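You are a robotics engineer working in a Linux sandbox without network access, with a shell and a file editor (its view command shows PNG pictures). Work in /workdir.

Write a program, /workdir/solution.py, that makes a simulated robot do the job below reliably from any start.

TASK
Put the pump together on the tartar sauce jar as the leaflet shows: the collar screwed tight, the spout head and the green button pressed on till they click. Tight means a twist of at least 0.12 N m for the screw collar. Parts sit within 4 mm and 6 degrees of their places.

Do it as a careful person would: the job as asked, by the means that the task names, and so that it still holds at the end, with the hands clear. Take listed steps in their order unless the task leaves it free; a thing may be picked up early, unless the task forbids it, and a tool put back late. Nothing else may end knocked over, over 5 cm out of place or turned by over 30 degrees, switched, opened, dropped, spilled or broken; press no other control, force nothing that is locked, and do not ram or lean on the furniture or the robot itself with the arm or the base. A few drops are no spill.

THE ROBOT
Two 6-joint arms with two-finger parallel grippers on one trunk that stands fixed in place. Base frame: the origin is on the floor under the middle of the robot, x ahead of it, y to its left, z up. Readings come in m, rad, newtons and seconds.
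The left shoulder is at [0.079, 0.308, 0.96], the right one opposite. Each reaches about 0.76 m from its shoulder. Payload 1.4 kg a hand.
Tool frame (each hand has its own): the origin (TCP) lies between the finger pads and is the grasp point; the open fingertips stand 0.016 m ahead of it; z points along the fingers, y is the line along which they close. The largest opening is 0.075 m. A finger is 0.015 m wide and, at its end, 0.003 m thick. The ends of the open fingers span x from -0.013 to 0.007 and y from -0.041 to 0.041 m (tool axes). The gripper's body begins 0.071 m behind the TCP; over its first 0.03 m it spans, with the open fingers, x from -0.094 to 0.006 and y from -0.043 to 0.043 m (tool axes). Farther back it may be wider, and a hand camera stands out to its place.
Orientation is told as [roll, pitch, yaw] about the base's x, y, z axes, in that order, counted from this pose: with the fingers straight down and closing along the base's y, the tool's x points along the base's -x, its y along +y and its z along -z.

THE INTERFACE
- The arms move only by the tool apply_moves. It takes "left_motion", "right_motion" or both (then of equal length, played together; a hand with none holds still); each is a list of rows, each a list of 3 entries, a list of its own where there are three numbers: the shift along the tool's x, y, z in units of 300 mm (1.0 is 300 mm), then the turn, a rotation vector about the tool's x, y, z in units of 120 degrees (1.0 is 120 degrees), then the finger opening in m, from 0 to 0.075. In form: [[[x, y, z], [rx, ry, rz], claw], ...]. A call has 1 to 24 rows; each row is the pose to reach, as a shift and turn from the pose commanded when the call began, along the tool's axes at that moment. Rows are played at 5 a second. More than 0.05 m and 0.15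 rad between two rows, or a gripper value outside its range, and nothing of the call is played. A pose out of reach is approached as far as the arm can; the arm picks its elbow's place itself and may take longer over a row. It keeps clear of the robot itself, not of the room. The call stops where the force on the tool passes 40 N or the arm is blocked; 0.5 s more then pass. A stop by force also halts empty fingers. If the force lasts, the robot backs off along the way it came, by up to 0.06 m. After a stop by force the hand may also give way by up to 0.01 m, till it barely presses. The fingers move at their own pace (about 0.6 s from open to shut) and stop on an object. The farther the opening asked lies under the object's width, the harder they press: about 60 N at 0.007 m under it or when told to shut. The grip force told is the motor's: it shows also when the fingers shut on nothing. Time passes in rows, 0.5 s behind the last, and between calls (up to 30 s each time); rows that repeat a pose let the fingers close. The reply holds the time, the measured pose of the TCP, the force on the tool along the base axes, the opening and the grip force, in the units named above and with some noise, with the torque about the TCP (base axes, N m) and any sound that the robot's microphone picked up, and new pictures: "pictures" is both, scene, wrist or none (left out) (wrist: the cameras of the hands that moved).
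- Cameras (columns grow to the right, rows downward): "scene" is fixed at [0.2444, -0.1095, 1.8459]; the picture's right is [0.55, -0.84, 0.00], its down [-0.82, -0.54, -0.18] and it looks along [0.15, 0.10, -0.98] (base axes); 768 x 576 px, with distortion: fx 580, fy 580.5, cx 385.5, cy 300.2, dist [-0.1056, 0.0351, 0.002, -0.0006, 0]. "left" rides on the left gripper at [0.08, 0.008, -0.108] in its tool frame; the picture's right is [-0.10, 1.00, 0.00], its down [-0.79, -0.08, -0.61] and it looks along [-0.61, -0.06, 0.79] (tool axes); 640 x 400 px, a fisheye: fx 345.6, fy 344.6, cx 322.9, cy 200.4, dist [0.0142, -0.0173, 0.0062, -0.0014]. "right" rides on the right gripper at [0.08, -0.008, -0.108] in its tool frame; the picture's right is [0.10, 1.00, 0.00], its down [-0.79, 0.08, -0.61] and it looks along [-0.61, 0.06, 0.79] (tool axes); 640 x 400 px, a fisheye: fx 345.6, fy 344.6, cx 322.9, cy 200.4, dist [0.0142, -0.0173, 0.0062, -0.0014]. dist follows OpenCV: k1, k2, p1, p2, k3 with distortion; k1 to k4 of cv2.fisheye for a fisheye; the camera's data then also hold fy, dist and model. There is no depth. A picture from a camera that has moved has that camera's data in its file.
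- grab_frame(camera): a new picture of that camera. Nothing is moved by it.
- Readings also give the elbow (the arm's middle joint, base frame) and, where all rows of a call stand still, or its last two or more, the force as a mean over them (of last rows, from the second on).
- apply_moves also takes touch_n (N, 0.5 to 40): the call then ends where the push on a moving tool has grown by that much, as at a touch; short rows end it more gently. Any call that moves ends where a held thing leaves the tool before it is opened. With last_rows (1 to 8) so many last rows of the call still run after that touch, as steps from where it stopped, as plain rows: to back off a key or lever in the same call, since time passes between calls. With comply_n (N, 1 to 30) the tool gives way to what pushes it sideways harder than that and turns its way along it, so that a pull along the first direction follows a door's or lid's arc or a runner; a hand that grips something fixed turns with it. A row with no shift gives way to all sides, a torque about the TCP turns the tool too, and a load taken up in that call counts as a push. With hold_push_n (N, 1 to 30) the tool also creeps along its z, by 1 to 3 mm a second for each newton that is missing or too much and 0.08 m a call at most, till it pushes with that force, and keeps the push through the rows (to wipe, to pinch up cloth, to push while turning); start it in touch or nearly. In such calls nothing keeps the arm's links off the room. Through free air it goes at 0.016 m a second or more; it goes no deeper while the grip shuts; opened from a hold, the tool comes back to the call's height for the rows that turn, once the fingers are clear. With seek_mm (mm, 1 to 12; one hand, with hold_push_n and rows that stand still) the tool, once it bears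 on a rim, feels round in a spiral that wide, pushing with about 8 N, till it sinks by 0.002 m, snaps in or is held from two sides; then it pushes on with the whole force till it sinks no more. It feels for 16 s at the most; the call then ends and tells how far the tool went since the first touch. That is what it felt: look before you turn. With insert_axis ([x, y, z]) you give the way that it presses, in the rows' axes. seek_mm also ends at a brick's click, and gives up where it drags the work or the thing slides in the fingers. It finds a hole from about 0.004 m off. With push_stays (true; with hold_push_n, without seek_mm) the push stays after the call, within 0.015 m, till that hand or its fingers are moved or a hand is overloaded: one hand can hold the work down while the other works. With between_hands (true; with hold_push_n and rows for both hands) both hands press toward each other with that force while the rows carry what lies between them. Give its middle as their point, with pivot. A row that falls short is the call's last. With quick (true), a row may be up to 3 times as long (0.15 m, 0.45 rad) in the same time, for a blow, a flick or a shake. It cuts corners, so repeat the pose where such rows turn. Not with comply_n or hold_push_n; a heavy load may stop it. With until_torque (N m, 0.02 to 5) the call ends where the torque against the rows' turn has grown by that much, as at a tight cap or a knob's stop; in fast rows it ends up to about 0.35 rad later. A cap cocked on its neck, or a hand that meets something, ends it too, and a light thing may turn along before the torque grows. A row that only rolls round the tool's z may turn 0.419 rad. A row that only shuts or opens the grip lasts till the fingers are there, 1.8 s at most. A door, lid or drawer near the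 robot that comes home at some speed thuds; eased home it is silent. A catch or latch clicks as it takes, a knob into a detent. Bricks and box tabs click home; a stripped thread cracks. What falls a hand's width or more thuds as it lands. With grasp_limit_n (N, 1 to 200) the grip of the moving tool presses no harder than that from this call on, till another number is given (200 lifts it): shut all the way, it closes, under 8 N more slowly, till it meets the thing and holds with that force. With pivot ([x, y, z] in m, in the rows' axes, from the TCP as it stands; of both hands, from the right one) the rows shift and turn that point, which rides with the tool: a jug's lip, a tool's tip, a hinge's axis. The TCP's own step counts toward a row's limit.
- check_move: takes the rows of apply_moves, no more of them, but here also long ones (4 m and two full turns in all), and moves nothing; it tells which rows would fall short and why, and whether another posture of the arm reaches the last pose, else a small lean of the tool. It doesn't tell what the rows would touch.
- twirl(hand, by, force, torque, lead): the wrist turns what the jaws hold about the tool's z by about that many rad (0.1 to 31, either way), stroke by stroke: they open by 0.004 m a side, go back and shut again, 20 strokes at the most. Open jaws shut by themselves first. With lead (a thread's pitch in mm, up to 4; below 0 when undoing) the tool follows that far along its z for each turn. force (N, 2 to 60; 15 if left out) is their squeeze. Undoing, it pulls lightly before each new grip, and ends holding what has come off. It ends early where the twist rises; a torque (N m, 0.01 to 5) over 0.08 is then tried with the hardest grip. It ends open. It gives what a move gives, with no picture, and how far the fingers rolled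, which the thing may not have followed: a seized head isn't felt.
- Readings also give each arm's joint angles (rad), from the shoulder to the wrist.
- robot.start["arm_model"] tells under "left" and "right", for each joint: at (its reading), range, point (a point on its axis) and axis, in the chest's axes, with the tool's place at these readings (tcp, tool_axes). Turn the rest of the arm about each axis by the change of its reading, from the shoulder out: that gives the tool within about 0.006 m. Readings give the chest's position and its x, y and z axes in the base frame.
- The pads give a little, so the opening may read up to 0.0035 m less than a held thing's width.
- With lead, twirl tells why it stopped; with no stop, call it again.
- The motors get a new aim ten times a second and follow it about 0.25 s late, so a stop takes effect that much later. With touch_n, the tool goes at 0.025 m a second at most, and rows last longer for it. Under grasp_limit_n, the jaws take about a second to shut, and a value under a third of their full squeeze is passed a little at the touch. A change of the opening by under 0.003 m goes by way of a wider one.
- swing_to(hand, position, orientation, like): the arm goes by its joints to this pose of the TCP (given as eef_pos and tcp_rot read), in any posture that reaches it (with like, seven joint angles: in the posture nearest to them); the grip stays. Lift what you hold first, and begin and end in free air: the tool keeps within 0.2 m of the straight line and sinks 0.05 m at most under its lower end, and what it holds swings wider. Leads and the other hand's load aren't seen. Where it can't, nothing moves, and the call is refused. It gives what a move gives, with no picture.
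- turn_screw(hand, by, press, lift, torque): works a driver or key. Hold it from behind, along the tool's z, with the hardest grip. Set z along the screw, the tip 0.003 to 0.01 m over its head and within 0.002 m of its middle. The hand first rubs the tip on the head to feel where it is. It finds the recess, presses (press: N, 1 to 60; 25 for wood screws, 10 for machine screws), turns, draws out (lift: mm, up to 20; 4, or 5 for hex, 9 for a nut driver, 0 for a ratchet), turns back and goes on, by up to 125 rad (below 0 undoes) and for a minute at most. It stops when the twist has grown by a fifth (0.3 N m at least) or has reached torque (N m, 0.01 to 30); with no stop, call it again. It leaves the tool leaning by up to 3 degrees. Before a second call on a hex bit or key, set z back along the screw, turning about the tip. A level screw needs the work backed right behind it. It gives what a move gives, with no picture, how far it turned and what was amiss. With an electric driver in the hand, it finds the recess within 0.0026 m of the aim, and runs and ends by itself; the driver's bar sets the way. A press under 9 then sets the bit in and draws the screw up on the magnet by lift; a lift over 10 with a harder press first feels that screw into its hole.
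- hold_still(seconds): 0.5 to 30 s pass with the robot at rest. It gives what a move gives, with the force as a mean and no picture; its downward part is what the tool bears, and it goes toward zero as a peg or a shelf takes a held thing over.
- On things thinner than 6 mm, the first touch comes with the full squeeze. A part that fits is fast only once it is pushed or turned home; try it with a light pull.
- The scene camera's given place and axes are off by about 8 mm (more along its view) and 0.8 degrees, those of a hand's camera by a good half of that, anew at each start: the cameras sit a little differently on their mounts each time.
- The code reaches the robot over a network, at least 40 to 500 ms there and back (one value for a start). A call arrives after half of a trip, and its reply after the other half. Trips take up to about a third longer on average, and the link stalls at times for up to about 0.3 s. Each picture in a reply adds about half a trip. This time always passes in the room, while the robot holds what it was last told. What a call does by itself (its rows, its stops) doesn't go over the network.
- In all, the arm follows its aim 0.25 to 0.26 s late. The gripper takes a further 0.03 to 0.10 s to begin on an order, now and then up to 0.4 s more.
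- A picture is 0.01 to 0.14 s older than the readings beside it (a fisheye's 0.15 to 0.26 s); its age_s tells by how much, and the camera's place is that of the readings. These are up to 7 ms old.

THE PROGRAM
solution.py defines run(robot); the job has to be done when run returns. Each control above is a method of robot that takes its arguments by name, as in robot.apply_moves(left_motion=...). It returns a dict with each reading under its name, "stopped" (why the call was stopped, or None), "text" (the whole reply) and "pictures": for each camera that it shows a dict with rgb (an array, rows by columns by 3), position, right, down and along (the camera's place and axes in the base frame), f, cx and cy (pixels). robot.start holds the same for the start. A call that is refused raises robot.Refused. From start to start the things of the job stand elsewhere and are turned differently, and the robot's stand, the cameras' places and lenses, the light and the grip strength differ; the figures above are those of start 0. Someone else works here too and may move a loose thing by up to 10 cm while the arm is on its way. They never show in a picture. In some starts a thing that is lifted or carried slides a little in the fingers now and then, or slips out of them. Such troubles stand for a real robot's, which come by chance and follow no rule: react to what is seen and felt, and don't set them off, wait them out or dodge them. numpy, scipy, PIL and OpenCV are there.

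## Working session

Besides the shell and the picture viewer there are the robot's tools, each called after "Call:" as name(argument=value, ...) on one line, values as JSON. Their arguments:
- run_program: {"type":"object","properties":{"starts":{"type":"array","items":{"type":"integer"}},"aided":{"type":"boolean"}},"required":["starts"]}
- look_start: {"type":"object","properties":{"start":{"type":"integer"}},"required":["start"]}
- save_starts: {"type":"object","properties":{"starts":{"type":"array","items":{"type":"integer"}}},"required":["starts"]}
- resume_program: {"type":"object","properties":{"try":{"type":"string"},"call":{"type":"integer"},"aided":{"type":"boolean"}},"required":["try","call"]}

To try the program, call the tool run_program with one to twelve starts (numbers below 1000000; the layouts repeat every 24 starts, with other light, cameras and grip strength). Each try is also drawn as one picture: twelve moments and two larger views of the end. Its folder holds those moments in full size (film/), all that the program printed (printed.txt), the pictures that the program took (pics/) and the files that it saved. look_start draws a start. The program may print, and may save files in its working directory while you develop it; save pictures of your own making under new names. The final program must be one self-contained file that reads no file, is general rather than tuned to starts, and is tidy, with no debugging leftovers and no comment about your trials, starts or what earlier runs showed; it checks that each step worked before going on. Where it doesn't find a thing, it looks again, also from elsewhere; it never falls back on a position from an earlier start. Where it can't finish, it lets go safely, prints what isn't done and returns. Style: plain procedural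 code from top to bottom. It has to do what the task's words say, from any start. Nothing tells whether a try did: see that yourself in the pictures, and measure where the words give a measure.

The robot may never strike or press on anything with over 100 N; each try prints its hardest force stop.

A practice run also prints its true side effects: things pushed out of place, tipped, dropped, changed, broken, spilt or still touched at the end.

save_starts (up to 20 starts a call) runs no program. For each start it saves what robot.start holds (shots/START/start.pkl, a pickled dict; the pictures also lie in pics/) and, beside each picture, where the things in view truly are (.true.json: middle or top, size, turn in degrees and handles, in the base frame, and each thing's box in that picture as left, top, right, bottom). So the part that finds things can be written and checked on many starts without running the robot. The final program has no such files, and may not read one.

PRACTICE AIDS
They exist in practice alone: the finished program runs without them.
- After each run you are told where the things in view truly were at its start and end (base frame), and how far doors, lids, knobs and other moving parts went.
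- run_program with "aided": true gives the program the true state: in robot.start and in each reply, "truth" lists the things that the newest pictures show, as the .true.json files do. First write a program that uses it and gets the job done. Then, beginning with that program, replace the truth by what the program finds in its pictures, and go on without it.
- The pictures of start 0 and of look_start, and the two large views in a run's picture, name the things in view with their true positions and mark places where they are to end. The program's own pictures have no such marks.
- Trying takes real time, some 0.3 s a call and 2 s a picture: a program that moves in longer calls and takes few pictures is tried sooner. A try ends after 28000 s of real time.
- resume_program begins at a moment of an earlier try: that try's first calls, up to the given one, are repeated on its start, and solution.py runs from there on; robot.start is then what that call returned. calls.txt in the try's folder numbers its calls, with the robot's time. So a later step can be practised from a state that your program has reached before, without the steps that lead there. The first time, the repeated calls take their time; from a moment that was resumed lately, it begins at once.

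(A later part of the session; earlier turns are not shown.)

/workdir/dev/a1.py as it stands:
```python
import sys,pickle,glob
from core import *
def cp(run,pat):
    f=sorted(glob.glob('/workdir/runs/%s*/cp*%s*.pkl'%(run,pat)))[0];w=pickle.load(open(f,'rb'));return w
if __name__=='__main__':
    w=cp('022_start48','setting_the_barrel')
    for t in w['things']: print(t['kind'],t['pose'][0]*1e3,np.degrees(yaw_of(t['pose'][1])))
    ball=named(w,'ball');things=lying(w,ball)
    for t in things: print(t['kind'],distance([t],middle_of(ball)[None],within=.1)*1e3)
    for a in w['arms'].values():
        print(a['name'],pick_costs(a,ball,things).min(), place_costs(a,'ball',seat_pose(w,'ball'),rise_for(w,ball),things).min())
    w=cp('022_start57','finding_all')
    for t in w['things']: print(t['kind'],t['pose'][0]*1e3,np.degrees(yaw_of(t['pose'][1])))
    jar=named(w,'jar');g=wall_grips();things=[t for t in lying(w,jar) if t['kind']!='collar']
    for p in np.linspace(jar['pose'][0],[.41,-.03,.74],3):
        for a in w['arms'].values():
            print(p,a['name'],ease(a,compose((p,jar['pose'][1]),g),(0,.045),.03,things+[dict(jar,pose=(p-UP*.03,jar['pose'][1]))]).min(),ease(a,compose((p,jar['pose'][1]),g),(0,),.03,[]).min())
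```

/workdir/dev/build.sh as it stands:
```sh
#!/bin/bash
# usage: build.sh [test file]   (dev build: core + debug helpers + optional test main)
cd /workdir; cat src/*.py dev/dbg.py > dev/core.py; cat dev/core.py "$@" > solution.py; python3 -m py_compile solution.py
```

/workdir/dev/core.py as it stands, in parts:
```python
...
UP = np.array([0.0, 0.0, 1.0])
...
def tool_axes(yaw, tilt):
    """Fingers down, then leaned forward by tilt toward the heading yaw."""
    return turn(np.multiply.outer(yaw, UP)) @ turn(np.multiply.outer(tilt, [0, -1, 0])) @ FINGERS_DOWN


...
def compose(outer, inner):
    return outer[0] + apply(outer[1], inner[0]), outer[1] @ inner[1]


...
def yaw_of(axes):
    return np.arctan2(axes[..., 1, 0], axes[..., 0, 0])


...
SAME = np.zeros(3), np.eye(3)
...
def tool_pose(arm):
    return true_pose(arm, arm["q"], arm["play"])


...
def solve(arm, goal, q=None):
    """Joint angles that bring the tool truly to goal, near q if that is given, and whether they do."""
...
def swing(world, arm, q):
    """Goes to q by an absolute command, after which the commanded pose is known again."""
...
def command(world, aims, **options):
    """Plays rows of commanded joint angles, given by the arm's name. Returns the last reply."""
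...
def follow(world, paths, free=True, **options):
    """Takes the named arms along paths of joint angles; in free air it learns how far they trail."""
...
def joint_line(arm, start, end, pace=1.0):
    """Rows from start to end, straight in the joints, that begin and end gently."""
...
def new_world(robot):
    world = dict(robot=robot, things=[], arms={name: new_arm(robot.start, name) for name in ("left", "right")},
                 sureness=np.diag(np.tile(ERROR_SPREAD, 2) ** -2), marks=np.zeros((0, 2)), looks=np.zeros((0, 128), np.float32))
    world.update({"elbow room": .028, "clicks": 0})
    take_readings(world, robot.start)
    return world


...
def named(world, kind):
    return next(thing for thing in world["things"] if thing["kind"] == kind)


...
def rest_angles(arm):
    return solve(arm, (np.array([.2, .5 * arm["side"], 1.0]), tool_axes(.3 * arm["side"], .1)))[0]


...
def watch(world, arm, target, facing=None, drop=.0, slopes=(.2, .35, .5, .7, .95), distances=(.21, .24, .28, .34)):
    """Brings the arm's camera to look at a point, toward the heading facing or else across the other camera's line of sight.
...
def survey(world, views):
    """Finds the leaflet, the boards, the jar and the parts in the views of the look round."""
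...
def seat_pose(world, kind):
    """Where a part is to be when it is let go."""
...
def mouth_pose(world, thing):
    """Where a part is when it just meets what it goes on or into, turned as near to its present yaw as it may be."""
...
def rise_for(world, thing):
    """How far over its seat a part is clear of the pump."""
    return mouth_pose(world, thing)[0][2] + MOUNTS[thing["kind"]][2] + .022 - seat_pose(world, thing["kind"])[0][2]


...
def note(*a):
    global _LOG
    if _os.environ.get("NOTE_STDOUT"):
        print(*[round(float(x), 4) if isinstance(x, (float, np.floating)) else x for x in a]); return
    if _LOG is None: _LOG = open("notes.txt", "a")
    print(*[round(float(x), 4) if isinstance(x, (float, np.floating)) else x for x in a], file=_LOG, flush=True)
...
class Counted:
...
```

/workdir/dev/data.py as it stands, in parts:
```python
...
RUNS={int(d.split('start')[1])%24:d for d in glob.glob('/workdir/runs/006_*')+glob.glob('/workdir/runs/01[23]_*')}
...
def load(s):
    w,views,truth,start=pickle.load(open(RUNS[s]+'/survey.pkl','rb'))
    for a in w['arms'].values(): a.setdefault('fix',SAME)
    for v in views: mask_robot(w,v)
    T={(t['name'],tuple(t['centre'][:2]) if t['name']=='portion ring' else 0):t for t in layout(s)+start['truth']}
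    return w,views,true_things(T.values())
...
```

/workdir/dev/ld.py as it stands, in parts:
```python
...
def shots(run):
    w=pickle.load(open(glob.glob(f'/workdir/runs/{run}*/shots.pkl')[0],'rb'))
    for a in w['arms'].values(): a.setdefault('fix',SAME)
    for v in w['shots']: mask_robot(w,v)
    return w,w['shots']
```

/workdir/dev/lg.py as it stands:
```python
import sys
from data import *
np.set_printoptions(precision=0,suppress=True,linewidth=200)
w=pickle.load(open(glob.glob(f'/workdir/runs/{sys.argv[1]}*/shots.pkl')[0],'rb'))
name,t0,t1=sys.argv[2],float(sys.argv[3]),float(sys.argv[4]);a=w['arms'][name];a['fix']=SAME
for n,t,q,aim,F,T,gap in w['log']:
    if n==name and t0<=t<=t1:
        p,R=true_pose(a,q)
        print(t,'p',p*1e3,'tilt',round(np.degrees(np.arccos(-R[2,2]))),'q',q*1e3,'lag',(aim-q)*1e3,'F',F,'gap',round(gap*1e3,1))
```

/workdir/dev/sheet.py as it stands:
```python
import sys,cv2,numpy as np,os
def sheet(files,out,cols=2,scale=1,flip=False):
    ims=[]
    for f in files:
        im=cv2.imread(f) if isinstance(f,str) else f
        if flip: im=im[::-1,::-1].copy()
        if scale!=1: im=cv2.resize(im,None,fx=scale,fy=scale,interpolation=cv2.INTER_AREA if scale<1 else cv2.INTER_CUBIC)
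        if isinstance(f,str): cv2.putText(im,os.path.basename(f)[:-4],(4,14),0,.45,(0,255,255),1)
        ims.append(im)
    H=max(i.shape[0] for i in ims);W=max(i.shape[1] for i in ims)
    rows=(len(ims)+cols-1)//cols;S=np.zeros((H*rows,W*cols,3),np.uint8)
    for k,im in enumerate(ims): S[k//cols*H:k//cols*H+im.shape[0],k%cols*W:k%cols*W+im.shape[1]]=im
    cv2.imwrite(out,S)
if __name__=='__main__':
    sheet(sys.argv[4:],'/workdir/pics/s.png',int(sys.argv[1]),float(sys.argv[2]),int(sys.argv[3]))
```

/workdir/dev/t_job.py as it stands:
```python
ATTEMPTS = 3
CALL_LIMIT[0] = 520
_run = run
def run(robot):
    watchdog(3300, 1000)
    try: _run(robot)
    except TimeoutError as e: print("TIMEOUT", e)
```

```bash
cd /workdir/dev; python3 lg.py 022_start51 right 770 812 | sed 's/  */ /g; s/\[ /[/g; s/\. / /g' | cut -c1-170 | awk '{k=$0; sub(/^[^ ]* /,"",k); sub(/F .*/,"",k)} k!=p{print}{p=k}' | tail -16; sed -n '325,332p' ../runs/022_start51/texts.txt | cut -c1-300; python3 - <<'E'
from data import *
w=pickle.load(open('/workdir/runs/022_start51/shots.pkl','rb'));print(w['arms']['right']['range'])
for f in sorted(glob.glob('/workdir/runs/022*/shots.pkl')):
    w=pickle.load(open(f,'rb'))
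    for n in ('left','right'):
        L=[l for l in w['log'] if l[0]==n];A=np.array([l[3] for l in L]);Q=np.array([l[2] for l in L])
        print(f[14:25],n,'min aim2 %.2f'%A[:,2].min(),'lag q90',np.round(np.quantile(np.abs(A-Q),.9,axis=0)*1e3),'last',np.round((A-Q)[-1]*1e3))
E
```

```text
771.6 p [433 -95 1035.] tilt 54 q [259 365 1311 1097 628 -1218.] lag [8 14 -2 -13 -12 -14.] F [-3 0 -2.] gap 74.7
774.9 p [433 -95 1035.] tilt 54 q [259 366 1309 1099 628 -1221.] lag [8 13 -0 -15 -11 -11.] F [-4 0 -1.] gap 74.7
776.3 p [433 -95 1035.] tilt 54 q [259 366 1309 1099 628 -1220.] lag [8 13 -0 -15 -11 -12.] F [-4 -0 -2.] gap 74.7
778.1 p [433 -95 1035.] tilt 54 q [260 365 1311 1097 628 -1219.] lag [8 14 -2 -12 -12 -13.] F [-4 -1 -1.] gap 74.7
780.0 p [433 -95 1035.] tilt 54 q [259 366 1309 1097 628 -1219.] lag [8 13 -0 -13 -12 -13.] F [-3 -1 0.] gap 74.7
781.4 p [433 -95 1035.] tilt 54 q [259 368 1306 1101 627 -1223.] lag [8 11 3 -17 -11 -9.] F [-2 -1 -1.] gap 74.7
782.8 p [433 -95 1035.] tilt 54 q [259 368 1305 1102 627 -1222.] lag [8 10 4 -17 -11 -10.] F [-2 1 -1.] gap 74.7
785.4 p [433 -95 1035.] tilt 54 q [260 366 1308 1097 628 -1219.] lag [7 13 0 -12 -12 -13.] F [-3 0 -1.] gap 74.7
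793.7 p [699 -158 820.] tilt 45 q [282 1359 403 597 1887 414.] lag [7 31 7 10 17 9.] F [-12 -2 5.] gap 49.5
794.6 p [681 -164 785.] tilt 41 q [284 1363 493 595 1898 417.] lag [5 27 -83 13 6 7.] F [-36 -11 3.] gap 49.5
796.7 p [673 -166 767.] tilt 39 q [284 1393 485 616 1899 416.] lag [5 -3 -75 -9 5 7.] F [5 1 -2.] gap 49.5
800.5 p [673 -167 767.] tilt 39 q [283 1387 498 609 1898 416.] lag [5 3 -88 -2 5 8.] F [-0 -1 -1.] gap 66.0
802.9 p [659 -175 786.] tilt 35 q [274 1340 495 721 1889 401.] lag [1 59 -145 49 -3 1.] F [-5 -0 0.] gap 66.0
808.2 p [659 -175 787.] tilt 35 q [274 1344 486 726 1888 401.] lag [2 55 -136 44 -1 1.] F [-4 -1 -1.] gap 66.0
810.9 p [544 -128 949.] tilt 23 q [374 897 650 1195 1759 501.] lag [12 -66 64 -49 4 22.] F [5 1 1.] gap 74.6
811.9 p [544 -128 948.] tilt 23 q [375 901 645 1200 1761 503.] lag [11 -69 69 -55 3 19.] F [4 1 1.] gap 74.6
325 apply_moves 793.7 {} [22] right joints allow a turn about the tool's z of: [1.571, 0.0]
326 apply_moves 794.6 {'pictures': 'wrist'} [1] right joints allow a turn about the tool's z of: [1.571, 0.0]
327 apply_moves 796.7 {} [2] left joints allow a turn about the tool's z of: [2.967, -1.222]
328 apply_moves 799.1 {} [8] left joints allow a turn about the tool's z of: [2.967, -1.222]
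329 apply_moves 800.5 {} [2] right joints allow a turn about the tool's z of: [1.571, -0.175]
330 apply_moves 802.9 {} [8] right joints allow a turn about the tool's z of: [1.571, -0.175]
331 apply_moves 808.2 {} [22] left joints allow a turn about the tool's z of: [1.396, -2.793]
332 apply_moves 810.9 {} [9] right joints allow a turn about the tool's z of: [1.571, -2.618]
[[-2.58  3.02]
 [-1.54  2.06]
 [ 0.03  3.05]
 [-1.54  1.54]
 [ 0.03  3.11]
 [-2.06  2.06]]
022_start48 left min aim2 0.68 lag q90 [ 5. 40. 18. 19. 18. 12.] last [ -1. -15. -13.   7. -15.   1.]
022_start48 right min aim2 0.68 lag q90 [ 7. 25. 17. 19. 13. 11.] last [ -5.  23. -21.  -5. -13.   7.]
022_start49 left min aim2 0.49 lag q90 [14. 26. 18. 20. 19. 17.] last [-31.  68.   0.  30. -81.   1.]
022_start49 right min aim2 0.55 lag q90 [ 8. 30. 21. 20. 21. 17.] last [  1. -12.   8.  -1.   7.  11.]
022_start50 left min aim2 0.67 lag q90 [ 8. 34. 26. 25. 21. 22.] last [  6.  76.  74. 299.  19.  36.]
022_start50 right min aim2 0.58 lag q90 [14. 29. 16. 22. 17. 15.] last [ -6. -36.   5.  16.  -6. -24.]
022_start51 left min aim2 0.54 lag q90 [24. 32. 29. 24. 24. 18.] last [  3. -14.  -2.   0. -16.  -0.]
022_start51 right min aim2 0.35 lag q90 [ 8. 34. 24. 29. 20. 14.] last [-15. -21.  11.  18.   6.   4.]
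022_start52 left min aim2 0.68 lag q90 [ 6. 30. 22. 19. 17. 15.] last [ -3. -14.   4.  13. -13. -12.]
022_start52 right min aim2 0.68 lag q90 [ 5. 20. 16. 23. 18. 12.] last [ -7. -14.  13.  14.  12.   7.]
022_start53 left min aim2 0.62 lag q90 [10. 37. 21. 18. 12. 16.] last [  8.  13. -13.  -7.   9.  14.]
022_start53 right min aim2 0.68 lag q90 [ 7. 22. 28. 23. 17. 14.] last [-3. -9.  7.  5.  7. 10.]
022_start54 left min aim2 0.48 lag q90 [ 7. 37. 21. 24. 14. 19.] last [ -3.  39.  -7. -16.   9. -14.]
022_start54 right min aim2 0.68 lag q90 [14. 32. 27. 22. 18. 15.] last [  3.  37.  14.  11.  21. -14.]
022_start55 left min aim2 0.68 lag q90 [ 7. 35. 24. 22. 18. 18.] last [ -2.  -7. -21.   1.  -3.  -1.]
022_start55 right min aim2 0.68 lag q90 [10. 21. 19. 15. 15. 15.] last [  7.  18.  -5. -23. -11.  12.]
022_start56 left min aim2 0.68 lag q90 [12. 33. 22. 25. 24. 19.] last [ 11. -56.  -4.  19.  -7.  17.]
022_start56 right min aim2 0.59 lag q90 [ 7. 33. 53. 36. 27. 14.] last [  1.   2. -15.   3.   1.  -1.]
022_start57 left min aim2 0.49 lag q90 [ 9. 21. 18. 15. 14. 15.] last [ -9. -11.   6.  -7. -12. -14.]
022_start57 right min aim2 0.68 lag q90 [ 8. 31. 29. 23. 12. 13.] last [ -1. -23. -26.  24.  10.  -1.]
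022_start58 left min aim2 0.57 lag q90 [ 7. 31. 25. 38. 26. 24.] last [ -0.  -2. -26.   6.   0.   2.]
022_start58 right min aim2 0.68 lag q90 [ 9. 26. 28. 22. 19. 14.] last [ -3.  13. -40.   6. -27.  -1.]
022_start59 left min aim2 0.61 lag q90 [11. 36. 23. 22. 19. 21.] last [  8.  27.  -7. -19.  19.   8.]
022_start59 right min aim2 0.60 lag q90 [10. 29. 18. 18. 17. 14.] last [-507.   37.  233. -100. -478. 1006.]
```

```bash
cd /workdir/dev; cat > t_e8.py <<'E'
def run(robot):
    robot = Counted(robot); world = new_world(robot)
    for a in world["arms"].values(): swing(world, a, rest_angles(a))
    arm = world["arms"]["right"]
    def show(tag): note(tag, "q", arm["q"] * 1e3, "lag", (arm["aim"] - arm["q"]) * 1e3, "F", arm["force"], "p", tool_pose(arm)[0] * 1e3, world["reply"]["t"])
    np.set_printoptions(precision=0)
    for q2 in (.56, .5, .46, .42, .38, .3):
        q = np.array([-.1, 1.15 + (.56 - q2) / 2, q2, .6, 1.7, .2])
        try:
            follow(world, {"right": joint_line(arm, arm["q"], q) + [q]}); show(f"at {q2}")
            for k in range(3):
                command(world, {"right": [arm["aim"]]}); show("   still")
        except Setback as e: note("setback", e)
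        q = np.array([-.1, .7, 1.3, .6, 1.7, .2])
        follow(world, {"right": joint_line(arm, arm["q"], q) + [q]}); show("  back")
        swing(world, arm, arm["q"]); show("  swung in place")
    for z in (.86, .82):
        q = solve(arm, (np.array([.45, -.52, z]), tool_axes(-.3, .3)))[0]
        follow(world, {"right": joint_line(arm, arm["q"], q) + [q]}); show("low")
        try: swing(world, arm, arm["q"]); show("  swung in place")
        except robot.Refused as e: note("refused", e)
        try: swing(world, arm, arm["aim"] + [0, -.02, 0, 0, 0, 0]); show("  swung a bit")
        except robot.Refused as e: note("refused", e)
E
./build.sh dev/t_e8.py
```

```text
(no output)
```

Call:
run_program(starts=[51])

```text
start 51: the program ran to its end; ended at 66 s after 44 calls; force stops 0; side effects: none; picture: runs/029_start51/film.png
truly, at the start (base frame, m): steel sauce jar middle [0.626, 0.049, 0.802], turned 85.0 degrees; square jar lid middle [0.643, 0.205, 0.765], turned 72.0 degrees; pump barrel middle [0.425, 0.385, 0.815], turned -13.0 degrees; valve ball middle [0.43, 0.244, 0.755], turned 95.0 degrees; pump spring middle [0.553, 0.332, 0.783], turned 176.0 degrees; pump plunger middle [0.625, -0.11, 0.801], turned -90.0 degrees; portion ring middle [0.412, 0.111, 0.745], turned -172.0 degrees; portion ring middle [0.707, -0.154, 0.745], turned -5.0 degrees; screw collar middle [0.584, -0.308, 0.76], turned -134.0 degrees; spout head middle [0.54, -0.191, 0.766], turned -90.0 degrees; push button middle [0.433, 0.029, 0.748], turned -136.0 degrees; grey pump board middle [0.545, 0.285, 0.755], turned -90.0 degrees; grey spout board middle [0.545, -0.175, 0.75], turned -90.0 degrees
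truly, at the end (base frame, m): steel sauce jar middle [0.626, 0.049, 0.802], turned 85.0 degrees; square jar lid middle [0.643, 0.205, 0.765], turned 72.0 degrees; pump barrel middle [0.425, 0.385, 0.815], turned -13.0 degrees; valve ball middle [0.43, 0.244, 0.755], turned 95.0 degrees; pump spring middle [0.553, 0.332, 0.783], turned 176.0 degrees; pump plunger middle [0.625, -0.11, 0.801], turned -90.0 degrees; portion ring middle [0.412, 0.111, 0.745], turned -172.0 degrees; portion ring middle [0.707, -0.154, 0.745], turned -5.0 degrees; screw collar middle [0.584, -0.308, 0.76], turned -134.0 degrees; spout head middle [0.54, -0.191, 0.766], turned -90.0 degrees; push button middle [0.433, 0.029, 0.748], turned -136.0 degrees; grey spout board middle [0.545, -0.175, 0.75], turned -90.0 degrees
```

```bash
cd /workdir; sed 's/  */ /g; s/\[ /[/g; s/\. / /g' runs/029*/notes.txt | cut -c1-150
```

```text
at 0.56 q [-93 1124 621 572 1700 195.] lag [-1 49 -76 12 11 16.] F [-6 0 1.] p [711 -373 890.] 7.7
 still q [-93 1126 605 567 1704 197.] lag [-1 47 -60 17 7 14.] F [-7 0 -0.] p [714 -373 896.] 8.7
 still q [-93 1125 608 565 1702 197.] lag [-1 48 -63 19 9 14.] F [-8 -0 -1.] p [714 -374 896.] 9.6
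 still q [-93 1126 606 566 1702 197.] lag [-1 47 -61 18 9 14.] F [-8 -0 -0.] p [714 -374 896.] 10.6
 back q [-101 710 1298 622 1696 199.] lag [-3 -28 14 -10 -7 14.] F [5 -0 0.] p [573 -364 875.] 12.8
 swung in place q [-100 711 1308 618 1699 199.] lag [-1 -1 -10 4 -2 -0.] F [1 0 -1.] p [571 -364 873.] 13.8
at 0.5 q [-99 1181 494 565 1696 200.] lag [-2 35 -18 22 0 -1.] F [-7 0 -1.] p [730 -378 905.] 16.1
 still q [-99 1189 495 577 1695 200.] lag [-2 27 -19 10 1 -1.] F [-7 1 -0.] p [727 -377 898.] 17.1
 still q [-99 1193 480 582 1696 200.] lag [-2 23 -4 5 0 -1.] F [-6 0 -0.] p [728 -378 901.] 18.1
 still q [-99 1194 477 583 1696 200.] lag [-2 22 -1 4 0 -1.] F [-7 0 -1.] p [728 -378 901.] 19.0
 back q [-101 702 1299 626 1701 199.] lag [-0 -25 14 -10 9 0.] F [5 -0 -0.] p [572 -365 879.] 21.4
 swung in place q [-100 703 1283 622 1701 199.] lag [-1 -1 16 4 1 -0.] F [2 0 1.] p [578 -364 884.] 22.4
at 0.46 q [-100 1208 441 569 1698 199.] lag [-1 28 -2 19 4 -0.] F [-6 1 -0.] p [735 -379 908.] 24.8
 still q [-100 1223 434 593 1698 200.] lag [-1 12 5 -4 3 -1.] F [-5 0 -1.] p [731 -379 897.] 25.7
 still q [-100 1227 447 596 1699 200.] lag [-1 9 -8 -8 3 -2.] F [-9 1 -2.] p [728 -379 889.] 26.7
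 still q [-100 1230 466 602 1697 199.] lag [-1 5 -27 -13 4 -1.] F [-16 1 -2.] p [723 -378 878.] 27.6
 back q [-99 716 1295 616 1701 199.] lag [-2 -41 19 -28 8 -0.] F [6 -1 1.] p [575 -363 874.] 30.0
 swung in place q [-99 706 1278 598 1701 199.] lag [0 11 17 19 0 -0.] F [1 -0 1.] p [585 -365 887.] 31.0
at 0.42 q [-99 1196 464 574 1699 199.] lag [-0 56 -57 44 2 -1.] F [-6 0 0.] p [731 -379 906.] 33.4
 still q [-99 1206 473 586 1699 200.] lag [-0 45 -65 31 2 -1.] F [-6 0 -0.] p [727 -379 894.] 34.3
 still q [-99 1209 459 587 1697 199.] lag [1 42 -51 30 4 0.] F [-6 1 0.] p [729 -379 897.] 35.3
 still q [-99 1209 459 587 1697 199.] lag [1 42 -51 30 4 0.] F [-6 1 -0.] p [729 -379 897.] 36.2
 back q [-98 688 1307 638 1702 199.] lag [-1 -20 10 -16 6 -0.] F [5 0 1.] p [569 -362 883.] 38.6
 swung in place q [-98 688 1296 629 1700 198.] lag [1 -0 11 9 2 1.] F [3 0 -0.] p [574 -364 887.] 39.6
at 0.38 q [-100 1246 371 564 1700 204.] lag [-3 35 -13 22 2 9.] F [-4 0 0.] p [744 -380 913.] 42.0
STOPPED stopped in row 1 (right hand): the arm was blocked; the commanded pose is now the measured one
 still q [-99 1259 423 578 1700 204.] lag [0 0 0 0 0 0.] F [-2 1 -2.] p [733 -378 880.] 43.5
 still q [-99 1264 481 579 1699 203.] lag [0 -4 -58 -1 1 1.] F [-16 2 -4.] p [722 -379 854.] 44.4
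 still q [-99 1266 475 583 1701 205.] lag [0 -7 -52 -4 -0 -1.] F [-17 2 -4.] p [722 -379 854.] 45.4
 back q [-100 687 1307 615 1701 200.] lag [1 -13 6 6 -1 -10.] F [5 -1 0.] p [574 -365 885.] 47.8
 swung in place q [-100 675 1293 595 1701 200.] lag [-0 12 14 21 -0 -0.] F [0 0 1.] p [583 -365 898.] 48.7
at 0.3 q [-99 1247 376 544 1700 202.] lag [-0 71 -95 70 1 -1.] F [-4 0 0.] p [746 -381 913.] 51.3
STOPPED stopped in row 1 (right hand): the arm was blocked; the commanded pose is now the measured one
 still q [-99 1259 426 563 1700 202.] lag [0 0 0 0 0 0.] F [-9 1 -2.] p [735 -379 882.] 52.8
 still q [-99 1262 514 567 1699 203.] lag [0 -3 -88 -4 1 -1.] F [-32 3 -5.] p [718 -378 843.] 53.8
 still q [-99 1259 526 564 1701 203.] lag [0 0 -99 -2 -1 -1.] F [-35 3 -6.] p [717 -378 841.] 54.8
 back q [-96 699 1294 622 1702 201.] lag [-2 -19 16 -1 -2 -11.] F [6 1 0.] p [575 -362 882.] 56.9
 swung in place q [-98 687 1273 609 1700 201.] lag [1 12 20 13 2 1.] F [1 -1 2.] p [585 -364 897.] 58.1
low q [-519 641 1457 759 1511 -209.] lag [-1 -27 4 19 -13 -10.] F [3 -2 -1.] p [446 -519 854.] 60.6
 swung in place q [-519 642 1459 762 1510 -210.] lag [-0 -1 -2 -3 1 1.] F [0 0 -1.] p [444 -518 853.] 61.6
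 swung a bit q [-519 639 1460 761 1509 -210.] lag [-0 -18 -3 -2 2 2.] F [0 0 -1.] p [445 -518 854.] 62.6
low q [-512 715 1528 628 1508 -207.] lag [1 16 6 -12 -13 10.] F [-1 1 1.] p [446 -516 808.] 64.1
 swung in place q [-514 713 1529 625 1509 -208.] lag [1 2 -0 2 -1 1.] F [0 1 1.] p [446 -517 808.] 65.1
 swung a bit q [-514 711 1529 625 1509 -207.] lag [1 -17 -0 2 -1 1.] F [2 -1 -1.] p [446 -517 809.] 66.1
```

```bash
cd /workdir/dev; ./build.sh dev/t_job.py; cat > a8.py <<'E'
from data import *
for f in sorted(glob.glob('/workdir/runs/022*/cp12_finding*.pkl'))+[RUNS[L]+'/survey.pkl' for L in range(12,24)]:
    w=pickle.load(open(f,'rb'))
    if isinstance(w,tuple):
        L=int(f.split('start')[1].split('/')[0])%24;w=w[0];w['things']=pickle.load(open('found/%d.pkl'%L,'rb'))[0]
    M=w['marks'];slopes=np.linspace(-.06,.06,13)
    fr=np.quantile(M[:,0]-slopes[:,None]*M[:,1],.003,axis=1);k=fr.argmax()
    B=[t for t in w['things'] if 'board' in t['kind']];b=np.array([t['pose'][0] for t in B]);sl=(b[0,0]-b[1,0])/(b[0,1]-b[1,1])
    lf=[t['pose'][0][:2] for t in w['things'] if t['kind']=='leaflet']
    print(f[14:26],len(M),'edge %.3f slope %.2f'%(fr[k],slopes[k]),'boards x0 %.3f slope %.3f'%(b[0,0]-sl*b[0,1]-.195,sl),'y range',M[:,1].min().round(2),M[:,1].max().round(2),'leaflet',lf,'min part x %.3f'%min(t['pose'][0][0] for t in w['things']))
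E
timeout 250 python3 a8.py
```

```text
022_start48/ 1920 edge 0.300 slope -0.04 boards x0 0.289 slope -0.035 y range -0.64 0.64 leaflet [array([ 0.71, -0.01])] min part x 0.354
022_start49/ 1933 edge 0.304 slope 0.02 boards x0 0.314 slope 0.061 y range -0.65 0.64 leaflet [array([ 0.74, -0.04])] min part x 0.308
022_start50/ 1825 edge 0.265 slope -0.01 boards x0 0.250 slope 0.006 y range -0.66 0.67 leaflet [array([ 0.7, -0. ])] min part x 0.276
022_start51/ 1899 edge 0.344 slope 0.02 boards x0 0.342 slope 0.019 y range -0.66 0.65 leaflet [array([0.77, 0.03])] min part x 0.405
022_start52/ 2005 edge 0.305 slope -0.02 boards x0 0.298 slope 0.025 y range -0.62 0.64 leaflet [array([0.75, 0.19])] min part x 0.333
022_start53/ 1244 edge 0.314 slope 0.04 boards x0 0.313 slope 0.138 y range -0.65 0.6 leaflet [array([0.74, 0.11])] min part x 0.335
022_start54/ 1889 edge 0.313 slope 0.01 boards x0 0.308 slope 0.029 y range -0.71 0.63 leaflet [array([ 0.76, -0.12])] min part x 0.365
022_start55/ 1987 edge 0.303 slope -0.05 boards x0 0.267 slope -0.025 y range -0.62 0.73 leaflet [array([0.72, 0.11])] min part x 0.295
022_start56/ 1667 edge 0.307 slope -0.05 boards x0 0.289 slope -0.078 y range -0.64 0.71 leaflet [array([ 0.74, -0.03])] min part x 0.367
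022_start57/ 835 edge 0.377 slope 0.01 boards x0 0.363 slope 0.001 y range -0.71 0.48 leaflet [] min part x 0.377
022_start58/ 1839 edge 0.259 slope -0.05 boards x0 0.244 slope -0.017 y range -0.64 0.67 leaflet [array([0.69, 0.06])] min part x 0.273
022_start59/ 1244 edge 0.313 slope 0.00 boards x0 0.293 slope -0.048 y range -0.64 0.66 leaflet [array([0.74, 0.03])] min part x 0.329
012_start36/ 1281 edge 0.250 slope 0.01 boards x0 0.238 slope -0.006 y range -0.64 0.62 leaflet [array([0.7 , 0.14])] min part x 0.264
012_start37/ 1526 edge 0.303 slope -0.01 boards x0 0.307 slope 0.046 y range -0.65 0.65 leaflet [array([ 0.72, -0.05])] min part x 0.338
013_start14/ 1510 edge 0.260 slope 0.00 boards x0 0.240 slope -0.014 y range -0.65 0.64 leaflet [array([0.68, 0.  ])] min part x 0.305
013_start15/ 1516 edge 0.308 slope -0.02 boards x0 0.304 slope -0.008 y range -0.65 0.65 leaflet [array([0.73, 0.01])] min part x 0.332
013_start16/ 1024 edge 0.259 slope -0.02 boards x0 0.245 slope -0.009 y range -0.64 0.63 leaflet [array([ 0.67, -0.13])] min part x 0.299
013_start17/ 1354 edge 0.295 slope -0.04 boards x0 0.283 slope -0.017 y range -0.61 0.65 leaflet [array([0.73, 0.12])] min part x 0.344
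013_start18/ 1495 edge 0.273 slope -0.06 boards x0 0.254 slope -0.021 y range -0.65 0.65 leaflet [array([ 0.69, -0.11])] min part x 0.266
013_start19/ 1435 edge 0.319 slope -0.03 boards x0 0.312 slope 0.003 y range -0.66 0.67 leaflet [array([0.76, 0.09])] min part x 0.340
013_start20/ 1272 edge 0.257 slope 0.02 boards x0 0.250 slope 0.045 y range -0.67 0.64 leaflet [array([0.67, 0.13])] min part x 0.282
013_start21/ 1323 edge 0.261 slope -0.01 boards x0 0.248 slope -0.006 y range -0.66 0.65 leaflet [array([0.7 , 0.03])] min part x 0.278
013_start22/ 1140 edge 0.262 slope 0.00 boards x0 0.256 slope 0.032 y range -0.65 0.66 leaflet [array([ 0.69, -0.05])] min part x 0.287
013_start23/ 1179 edge 0.308 slope 0.03 boards x0 0.283 slope -0.043 y range -0.66 0.65 leaflet [array([ 0.72, -0.15])] min part x 0.389
```

```bash
cd /workdir; ls runs/022_start59/film | tail -4; grep -h "left the tool" runs/*/texts.txt | cut -c1-50; grep -l "left the tool" runs/*/texts.txt; cd dev; python3 lg.py 022_start59 right 1055 1082 | sed 's/  */ /g; s/\[ /[/g; s/\. / /g' | cut -c1-150; grep -h -E "^(sight|measure) (lid|barrel|spring|plunger|collar|ring|spout|button) " ../runs/022*/notes.txt | grep measure | sed 's/  */ /g; s/\[ /[/g; s/ \]/]/g' | awk '{gsub(/[\[\]]/,""); d=sqrt($4^2+$5^2+$6^2); r=sqrt($7^2+$8^2); if(d>5||r>70) print $2,$3,$4,$5,$6,$7,$8,$9}' | head -40
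```

```text
08_678s.png
09_884s.png
10_986s.png
11_1083s.png
393 apply_moves 972.4 {} [8] right joints allow a 
432 apply_moves 1078.7 {} [24] right joints allow 
runs/022_start59/texts.txt
1057.4 p [476 -449 816.] tilt 44 q [-12 1049 1244 1089 2340 -1191.] lag [-3 -25 -9 16 -9 -4.] F [1 0 -2.] gap 28.6
1063.5 p [437 56 1017.] tilt 44 q [1035 722 1014 1165 2341 -1879.] lag [4 9 22 -21 18 -6.] F [-0 0 1.] gap 28.6
1064.5 p [438 56 1016.] tilt 44 q [1035 722 1019 1157 2340 -1880.] lag [4 10 16 -13 19 -5.] F [1 0 0.] gap 28.6
1065.9 p [438 56 1016.] tilt 44 q [1036 722 1020 1157 2341 -1879.] lag [3 10 16 -12 19 -5.] F [-0 -0 0.] gap 28.6
1067.2 p [437 56 1016.] tilt 44 q [1036 722 1021 1156 2341 -1879.] lag [3 10 14 -12 19 -5.] F [-0 -1 1.] gap 28.6
1069.7 p [438 53 1056.] tilt 44 q [1030 747 812 1338 2335 -1880.] lag [-2 30 -32 19 -10 -4.] F [-3 -7 -3.] gap 28.6
1075.8 p [463 -229 872.] tilt 0 q [216 768 1198 1183 1597 -314.] lag [-4 16 -1 -4 -21 26.] F [0 -0 0.] gap 28.6
1078.7 p [444 -280 852.] tilt 17 q [-92 770 1338 1131 1308 288.] lag [-507 37 233 -100 -478 1006.] F [-2 -0 -1.] gap 0.0
barrel 0.33/205 8.62 1.1 -5.18 0.65 -47.11 -1.51
spout 0.40/232 0.7 0.4 2.04 61.57 -53.1 -120.5
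spout 0.48/246 0.13 -2.14 -6.19 -9.65 8.93 -3.31
ring 0.10/82 3.25 0.58 -6.92 1.86 10.51 -0.43
barrel 0.32/205 -12.08 -2.9 -0.76 -23.61 99.79 -0.3
spout 0.37/223 -0.69 2.33 0.3 90.52 19.25 -10.81
spout 0.44/255 1.58 -0.39 -5.03 18.34 -0.25 -9.65
spout 0.32/241 1.95 0.21 -5.34 23.1 -5.76 -3.04
button 0.52/80 2.67 0.41 -5.02 -14.34 -16.27 -0.13
spout 0.40/216 0.26 -0.32 -6.63 1.79 -1.54 -9.79
spout 0.28/223 1.96 -6.53 -3.97 -18.41 20.93 10.15
spout 0.35/216 0.75 -1.9 -4.61 10.98 -21.5 -38.87
```

View /workdir/runs/022_start59/film/11_1083s.png

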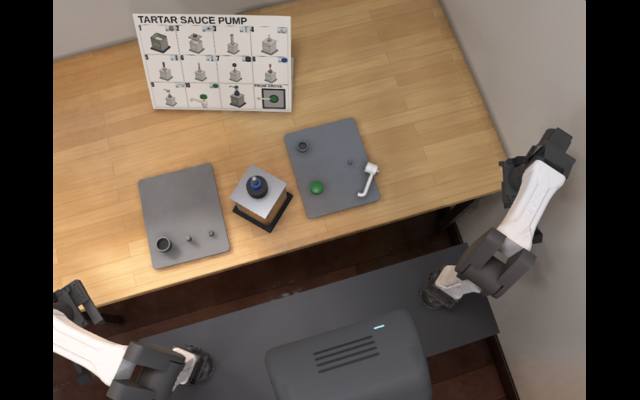

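```bash
cd /workdir/dev; cat > a9.py <<'E'
from a1 import *
import core
w=cp('022_start59','425_spout_taken');R=w['arms']['right'];L=w['arms']['left'];R['held']=named(w,'spout');R['fix']=SAME
R['q']=np.array([1.035,.722,1.014,1.165,2.341,-1.879]);R['held']['pose']=compose(tool_pose(R),R['held']['grasp'])
print('elbow room',w['elbow room'],'jar',named(w,'jar')['pose'][0],np.degrees(yaw_of(seat_pose(w,'spout')[1])))
core.travel=lambda *a:None;core.note=print
t=R['held'];rise=rise_for(w,t);print(rise)
for er in (.043,.028,.015):
    w['elbow room']=er
    for d in ((.21,.24,.28,.34),(.4,.46)):
        print(er,d,watch(w,L,mouth_pose(w,t)[0]+UP*.005,drop=rise+.01,distances=d))
E
timeout 200 python3 a9.py; grep -B6 -A2 "SHORT" ../runs/022_start59/notes.txt | grep -v nudge | sed 's/  */ /g' | cut -c1-200
```

```text
elbow room 0.043 jar [0.44 0.05 0.74] 133.73588211672129
0.03003125891874281
0.043 (0.21, 0.24, 0.28, 0.34) False
watch left -1.1999999999999988 0.2 0.4 6.892258734000885
0.043 (0.4, 0.46) True
watch left -1.399999999999999 0.2 0.34 7.988787956276967
0.028 (0.21, 0.24, 0.28, 0.34) True
watch left -1.1999999999999988 0.2 0.4 6.884432174989635
0.028 (0.4, 0.46) True
watch left -1.399999999999999 0.2 0.34 5.775849840811744
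0.015 (0.21, 0.24, 0.28, 0.34) True
watch left -0.9999999999999987 0.2 0.4 6.641288484522635
0.015 (0.4, 0.46) True
 settled 3 [-1.61 1.6 2.17 9.34 6.11 -2.59]
reached jar [ 1.55 -1.53 -1.24 -9.34 -6.11 2.59] F [ 4. -1.8 -0.3]
 drag [-139.84 -18.28 -0.6 ] [135.53 17.32 0.3 -18.79 -56.06 1.48] F [11. -2.7 0.4] 0.0028
 drag [-135.53 -17.32 -0.3 ] [126.02 16.11 0.92 -5.91 -86.33 1.58] F [12.2 -2.7 0.5] 0.0028
 drag [-126.02 -16.11 -0.92] [109.39 16.64 -0.34 -14.18 -32.95 50.52] F [12.3 -0.4 0.2] 0.0028
SHORT left hand out of reach, approached as far as the arm can: row 2 (row 2: the arm would meet the other arm; short by 0.008 m
SETBACK the left arm had to keep clear of the robot
jar goal [0.44 0.04 0.74] from [0.58 0.06 0.74] 3.918 0.4571 0.507
```

```bash
cd /workdir; for s in 50 51 55 56 58 59; do echo "== $s"; grep -E "^stroke|twist|SEAT collar" runs/022_start$s/notes.txt | sed 's/  */ /g; s/\[ /[/g; s/ \]/]/g' | awk '/^stroke/{n++; l2=l1; l1=$0; if(tw){print "STROKE again"; tw=0}; next} /twist/{if(!tw){print n" strokes; "l2; print l1; tw=1}; printf "%s@%d ", $2,$3; next} {print $0}' | sed 's/from \[[^]]*\]//' | cut -c1-200; done; for s in 49 51 53 54 55 57 59; do awk '/finding_all_parts/{f=1} f&&/^find/' runs/022_start$s/notes.txt | sed 's/np.float[0-9]*//g; s/[()]//g; s/  */ /g' | cut -c1-150 | sed "s/^/$s /" | head -8; done
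```

```text
== 50
SEAT collar 0.59 [0.42 0.37 -0.13 -1.23 -1.06 -0.] height 151.8749
13 strokes; stroke 11 1.556  F [-4.8 2.2 -0.5] [0.04, 0.12, 0.07] 0.0519
stroke 12 0.9142  F [2.8 -1.4 -0.4] [0.14, 0.16, -0.14] 0.0519
-0.05@2514 0.07@2510 0.1@2485 0.15@2466 0.19@2448 0.37@2442 SEAT collar 0.5585 [0.14 -0.1 0.27 5.5 -4.86 0.01] height 142.8743
== 51
SEAT collar 0.5826 [-0.14 -0.08 1.2 2.82 -1.25 0.] height 153.1989
13 strokes; stroke 11 1.538  F [-4.3 2.4 -0.1] [0.02, 0.13, 0.08] 0.0519
stroke 12 0.7739  F [1.4 -1. 0.8] [0.07, -0.04, -0.08] 0.0527
-0.08@2388 0.16@2387 0.23@2363 0.33@2348 SEAT collar 0.5896 [1.14 0.6 0.88 -5.81 0.74 0.] height 143.4817
== 55
SEAT collar 0.6054 [-0.36 -1.7 1.51 -9.72 3.33 0.03] height 153.5123
13 strokes; stroke 11 1.5331  F [-2.3 1.1 0.4] [-0.06, 0.16, 0.19] 0.0521
stroke 12 0.3329  F [0.1 -0.4 -0.5] [0.05, -0.01, -0.1] 0.053
0.01@3096 0.08@3089 0.21@3071 0.35@3062 SEAT collar 0.5528 [0.45 -0.62 1.53 6.73 -1.22 0.] height 144.1303
== 56
SEAT collar 0.6058 [1. 0.83 -0.18 3.55 6.13 0.] height 151.8245
13 strokes; stroke 11 1.5297  F [-3.7 -2.7 -0.4] [-0.18, -0.02, 0.08] 0.0526
stroke 12 0.3952  F [1.4 1.1 0.6] [0.02, 0.09, -0.08] 0.0534
-0.05@-2206 0.05@-2212 0.11@-2235 0.25@-2251 0.3@-2265 0.45@-2273 SEAT collar 0.5661 [1.65 0.41 -0.02 -11.25 -4.93 -0.03] height 142.5766
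== 58
SEAT collar 0.5921 [0.64 -0.57 0.45 -1.4 5.63 -0.01] height 152.4499
13 strokes; stroke 11 1.5297  F [-3.8 2.6 -0.5] [-0.02, -0.05, 0.12] 0.0518
stroke 12 0.3822  F [-0.6 0.4 -0.4] [0.07, 0.0, -0.09] 0.0528
-0.06@3044 0.17@3040 0.21@3025 0.38@3020 SEAT collar 0.5456 [0.16 -0.64 0.93 -1.27 2.25 0.] height 143.5284
== 59
SEAT collar 0.5499 [-0.08 0.09 0.8 -14.45 8.17 0.07] height 152.8029
13 strokes; stroke 11 1.5554  F [-4.4 2.5 0.3] [0.11, 0.04, 0.1] 0.0518
stroke 12 0.3596  F [-1. 0.3 -1.1] [0.09, -0.06, -0.02] 0.0525
-0.04@2809 0.08@2802 0.07@2778 0.2@2762 0.39@2754 SEAT collar 0.5838 [0.27 -0.18 0.13 10.88 -1.94 0.01] height 142.7315
49 find jar [0.7, 0.51, 0] [534.24 15.83 740.07]
51 find ring [0.4, 0.59, 0] [ 695.65 -164.62 739.72]
51 find button [0.06, 0.1, 0, 0.05, 0.17, 0, 0.05, 0.08, 0, 0.05, 0.16, 0] [415.66 579.25 739.96]
51 find button [0.06, 0.0, 0, 0.04, 0.0, 0, 0.04, 0.08, 0, 0.04, 0.04, 0] [ 779.5 -583.97 739.98]
51 find button [0.04, 0.0, 0, 0.04, 0.06, 0, 0.03, 0.06, 0, 0.03, 0.12, 0] [ 263.56 -230.62 740.01]
51 find button [0.03, 0.0, 0, 0.03, 0.06, 0, 0.03, 0.05, 0, 0.03, 0.03, 0] [267.82 579.64 739.93]
51 find button [0.03, 0.06, 0, 0.03, 0.01, 0, 0.03, 0.02, 0] [267.82 579.64 739.93]
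53 find barrel [0.55, 0.31, 0, 0.44, 0.13, 0, 0.43, 0.23, 6] [416.09 49.73 867.5 ]
53 find barrel [0.6, 0.2, 0, 0.44, 0.26, 4] [417.46 52.62 867.57]
54 find jar [0.59, 0.44, 0, 0.51, 0.18, 0, 0.48, 0.19, 0] [669.97 -89.79 739.83]
55 find button [0.46, 0.59, 0] [ 417.92 -184.45 748.47]
57 find collar [1.11, 0.6, 0] [526.51 -50.69 739.15]
59 find jar [1.01, 0.43, 0] [542.24 57.16 739.36]
59 find spout [0.39, 0.37, 1] [ 466.56 -323.84 740.74]
```

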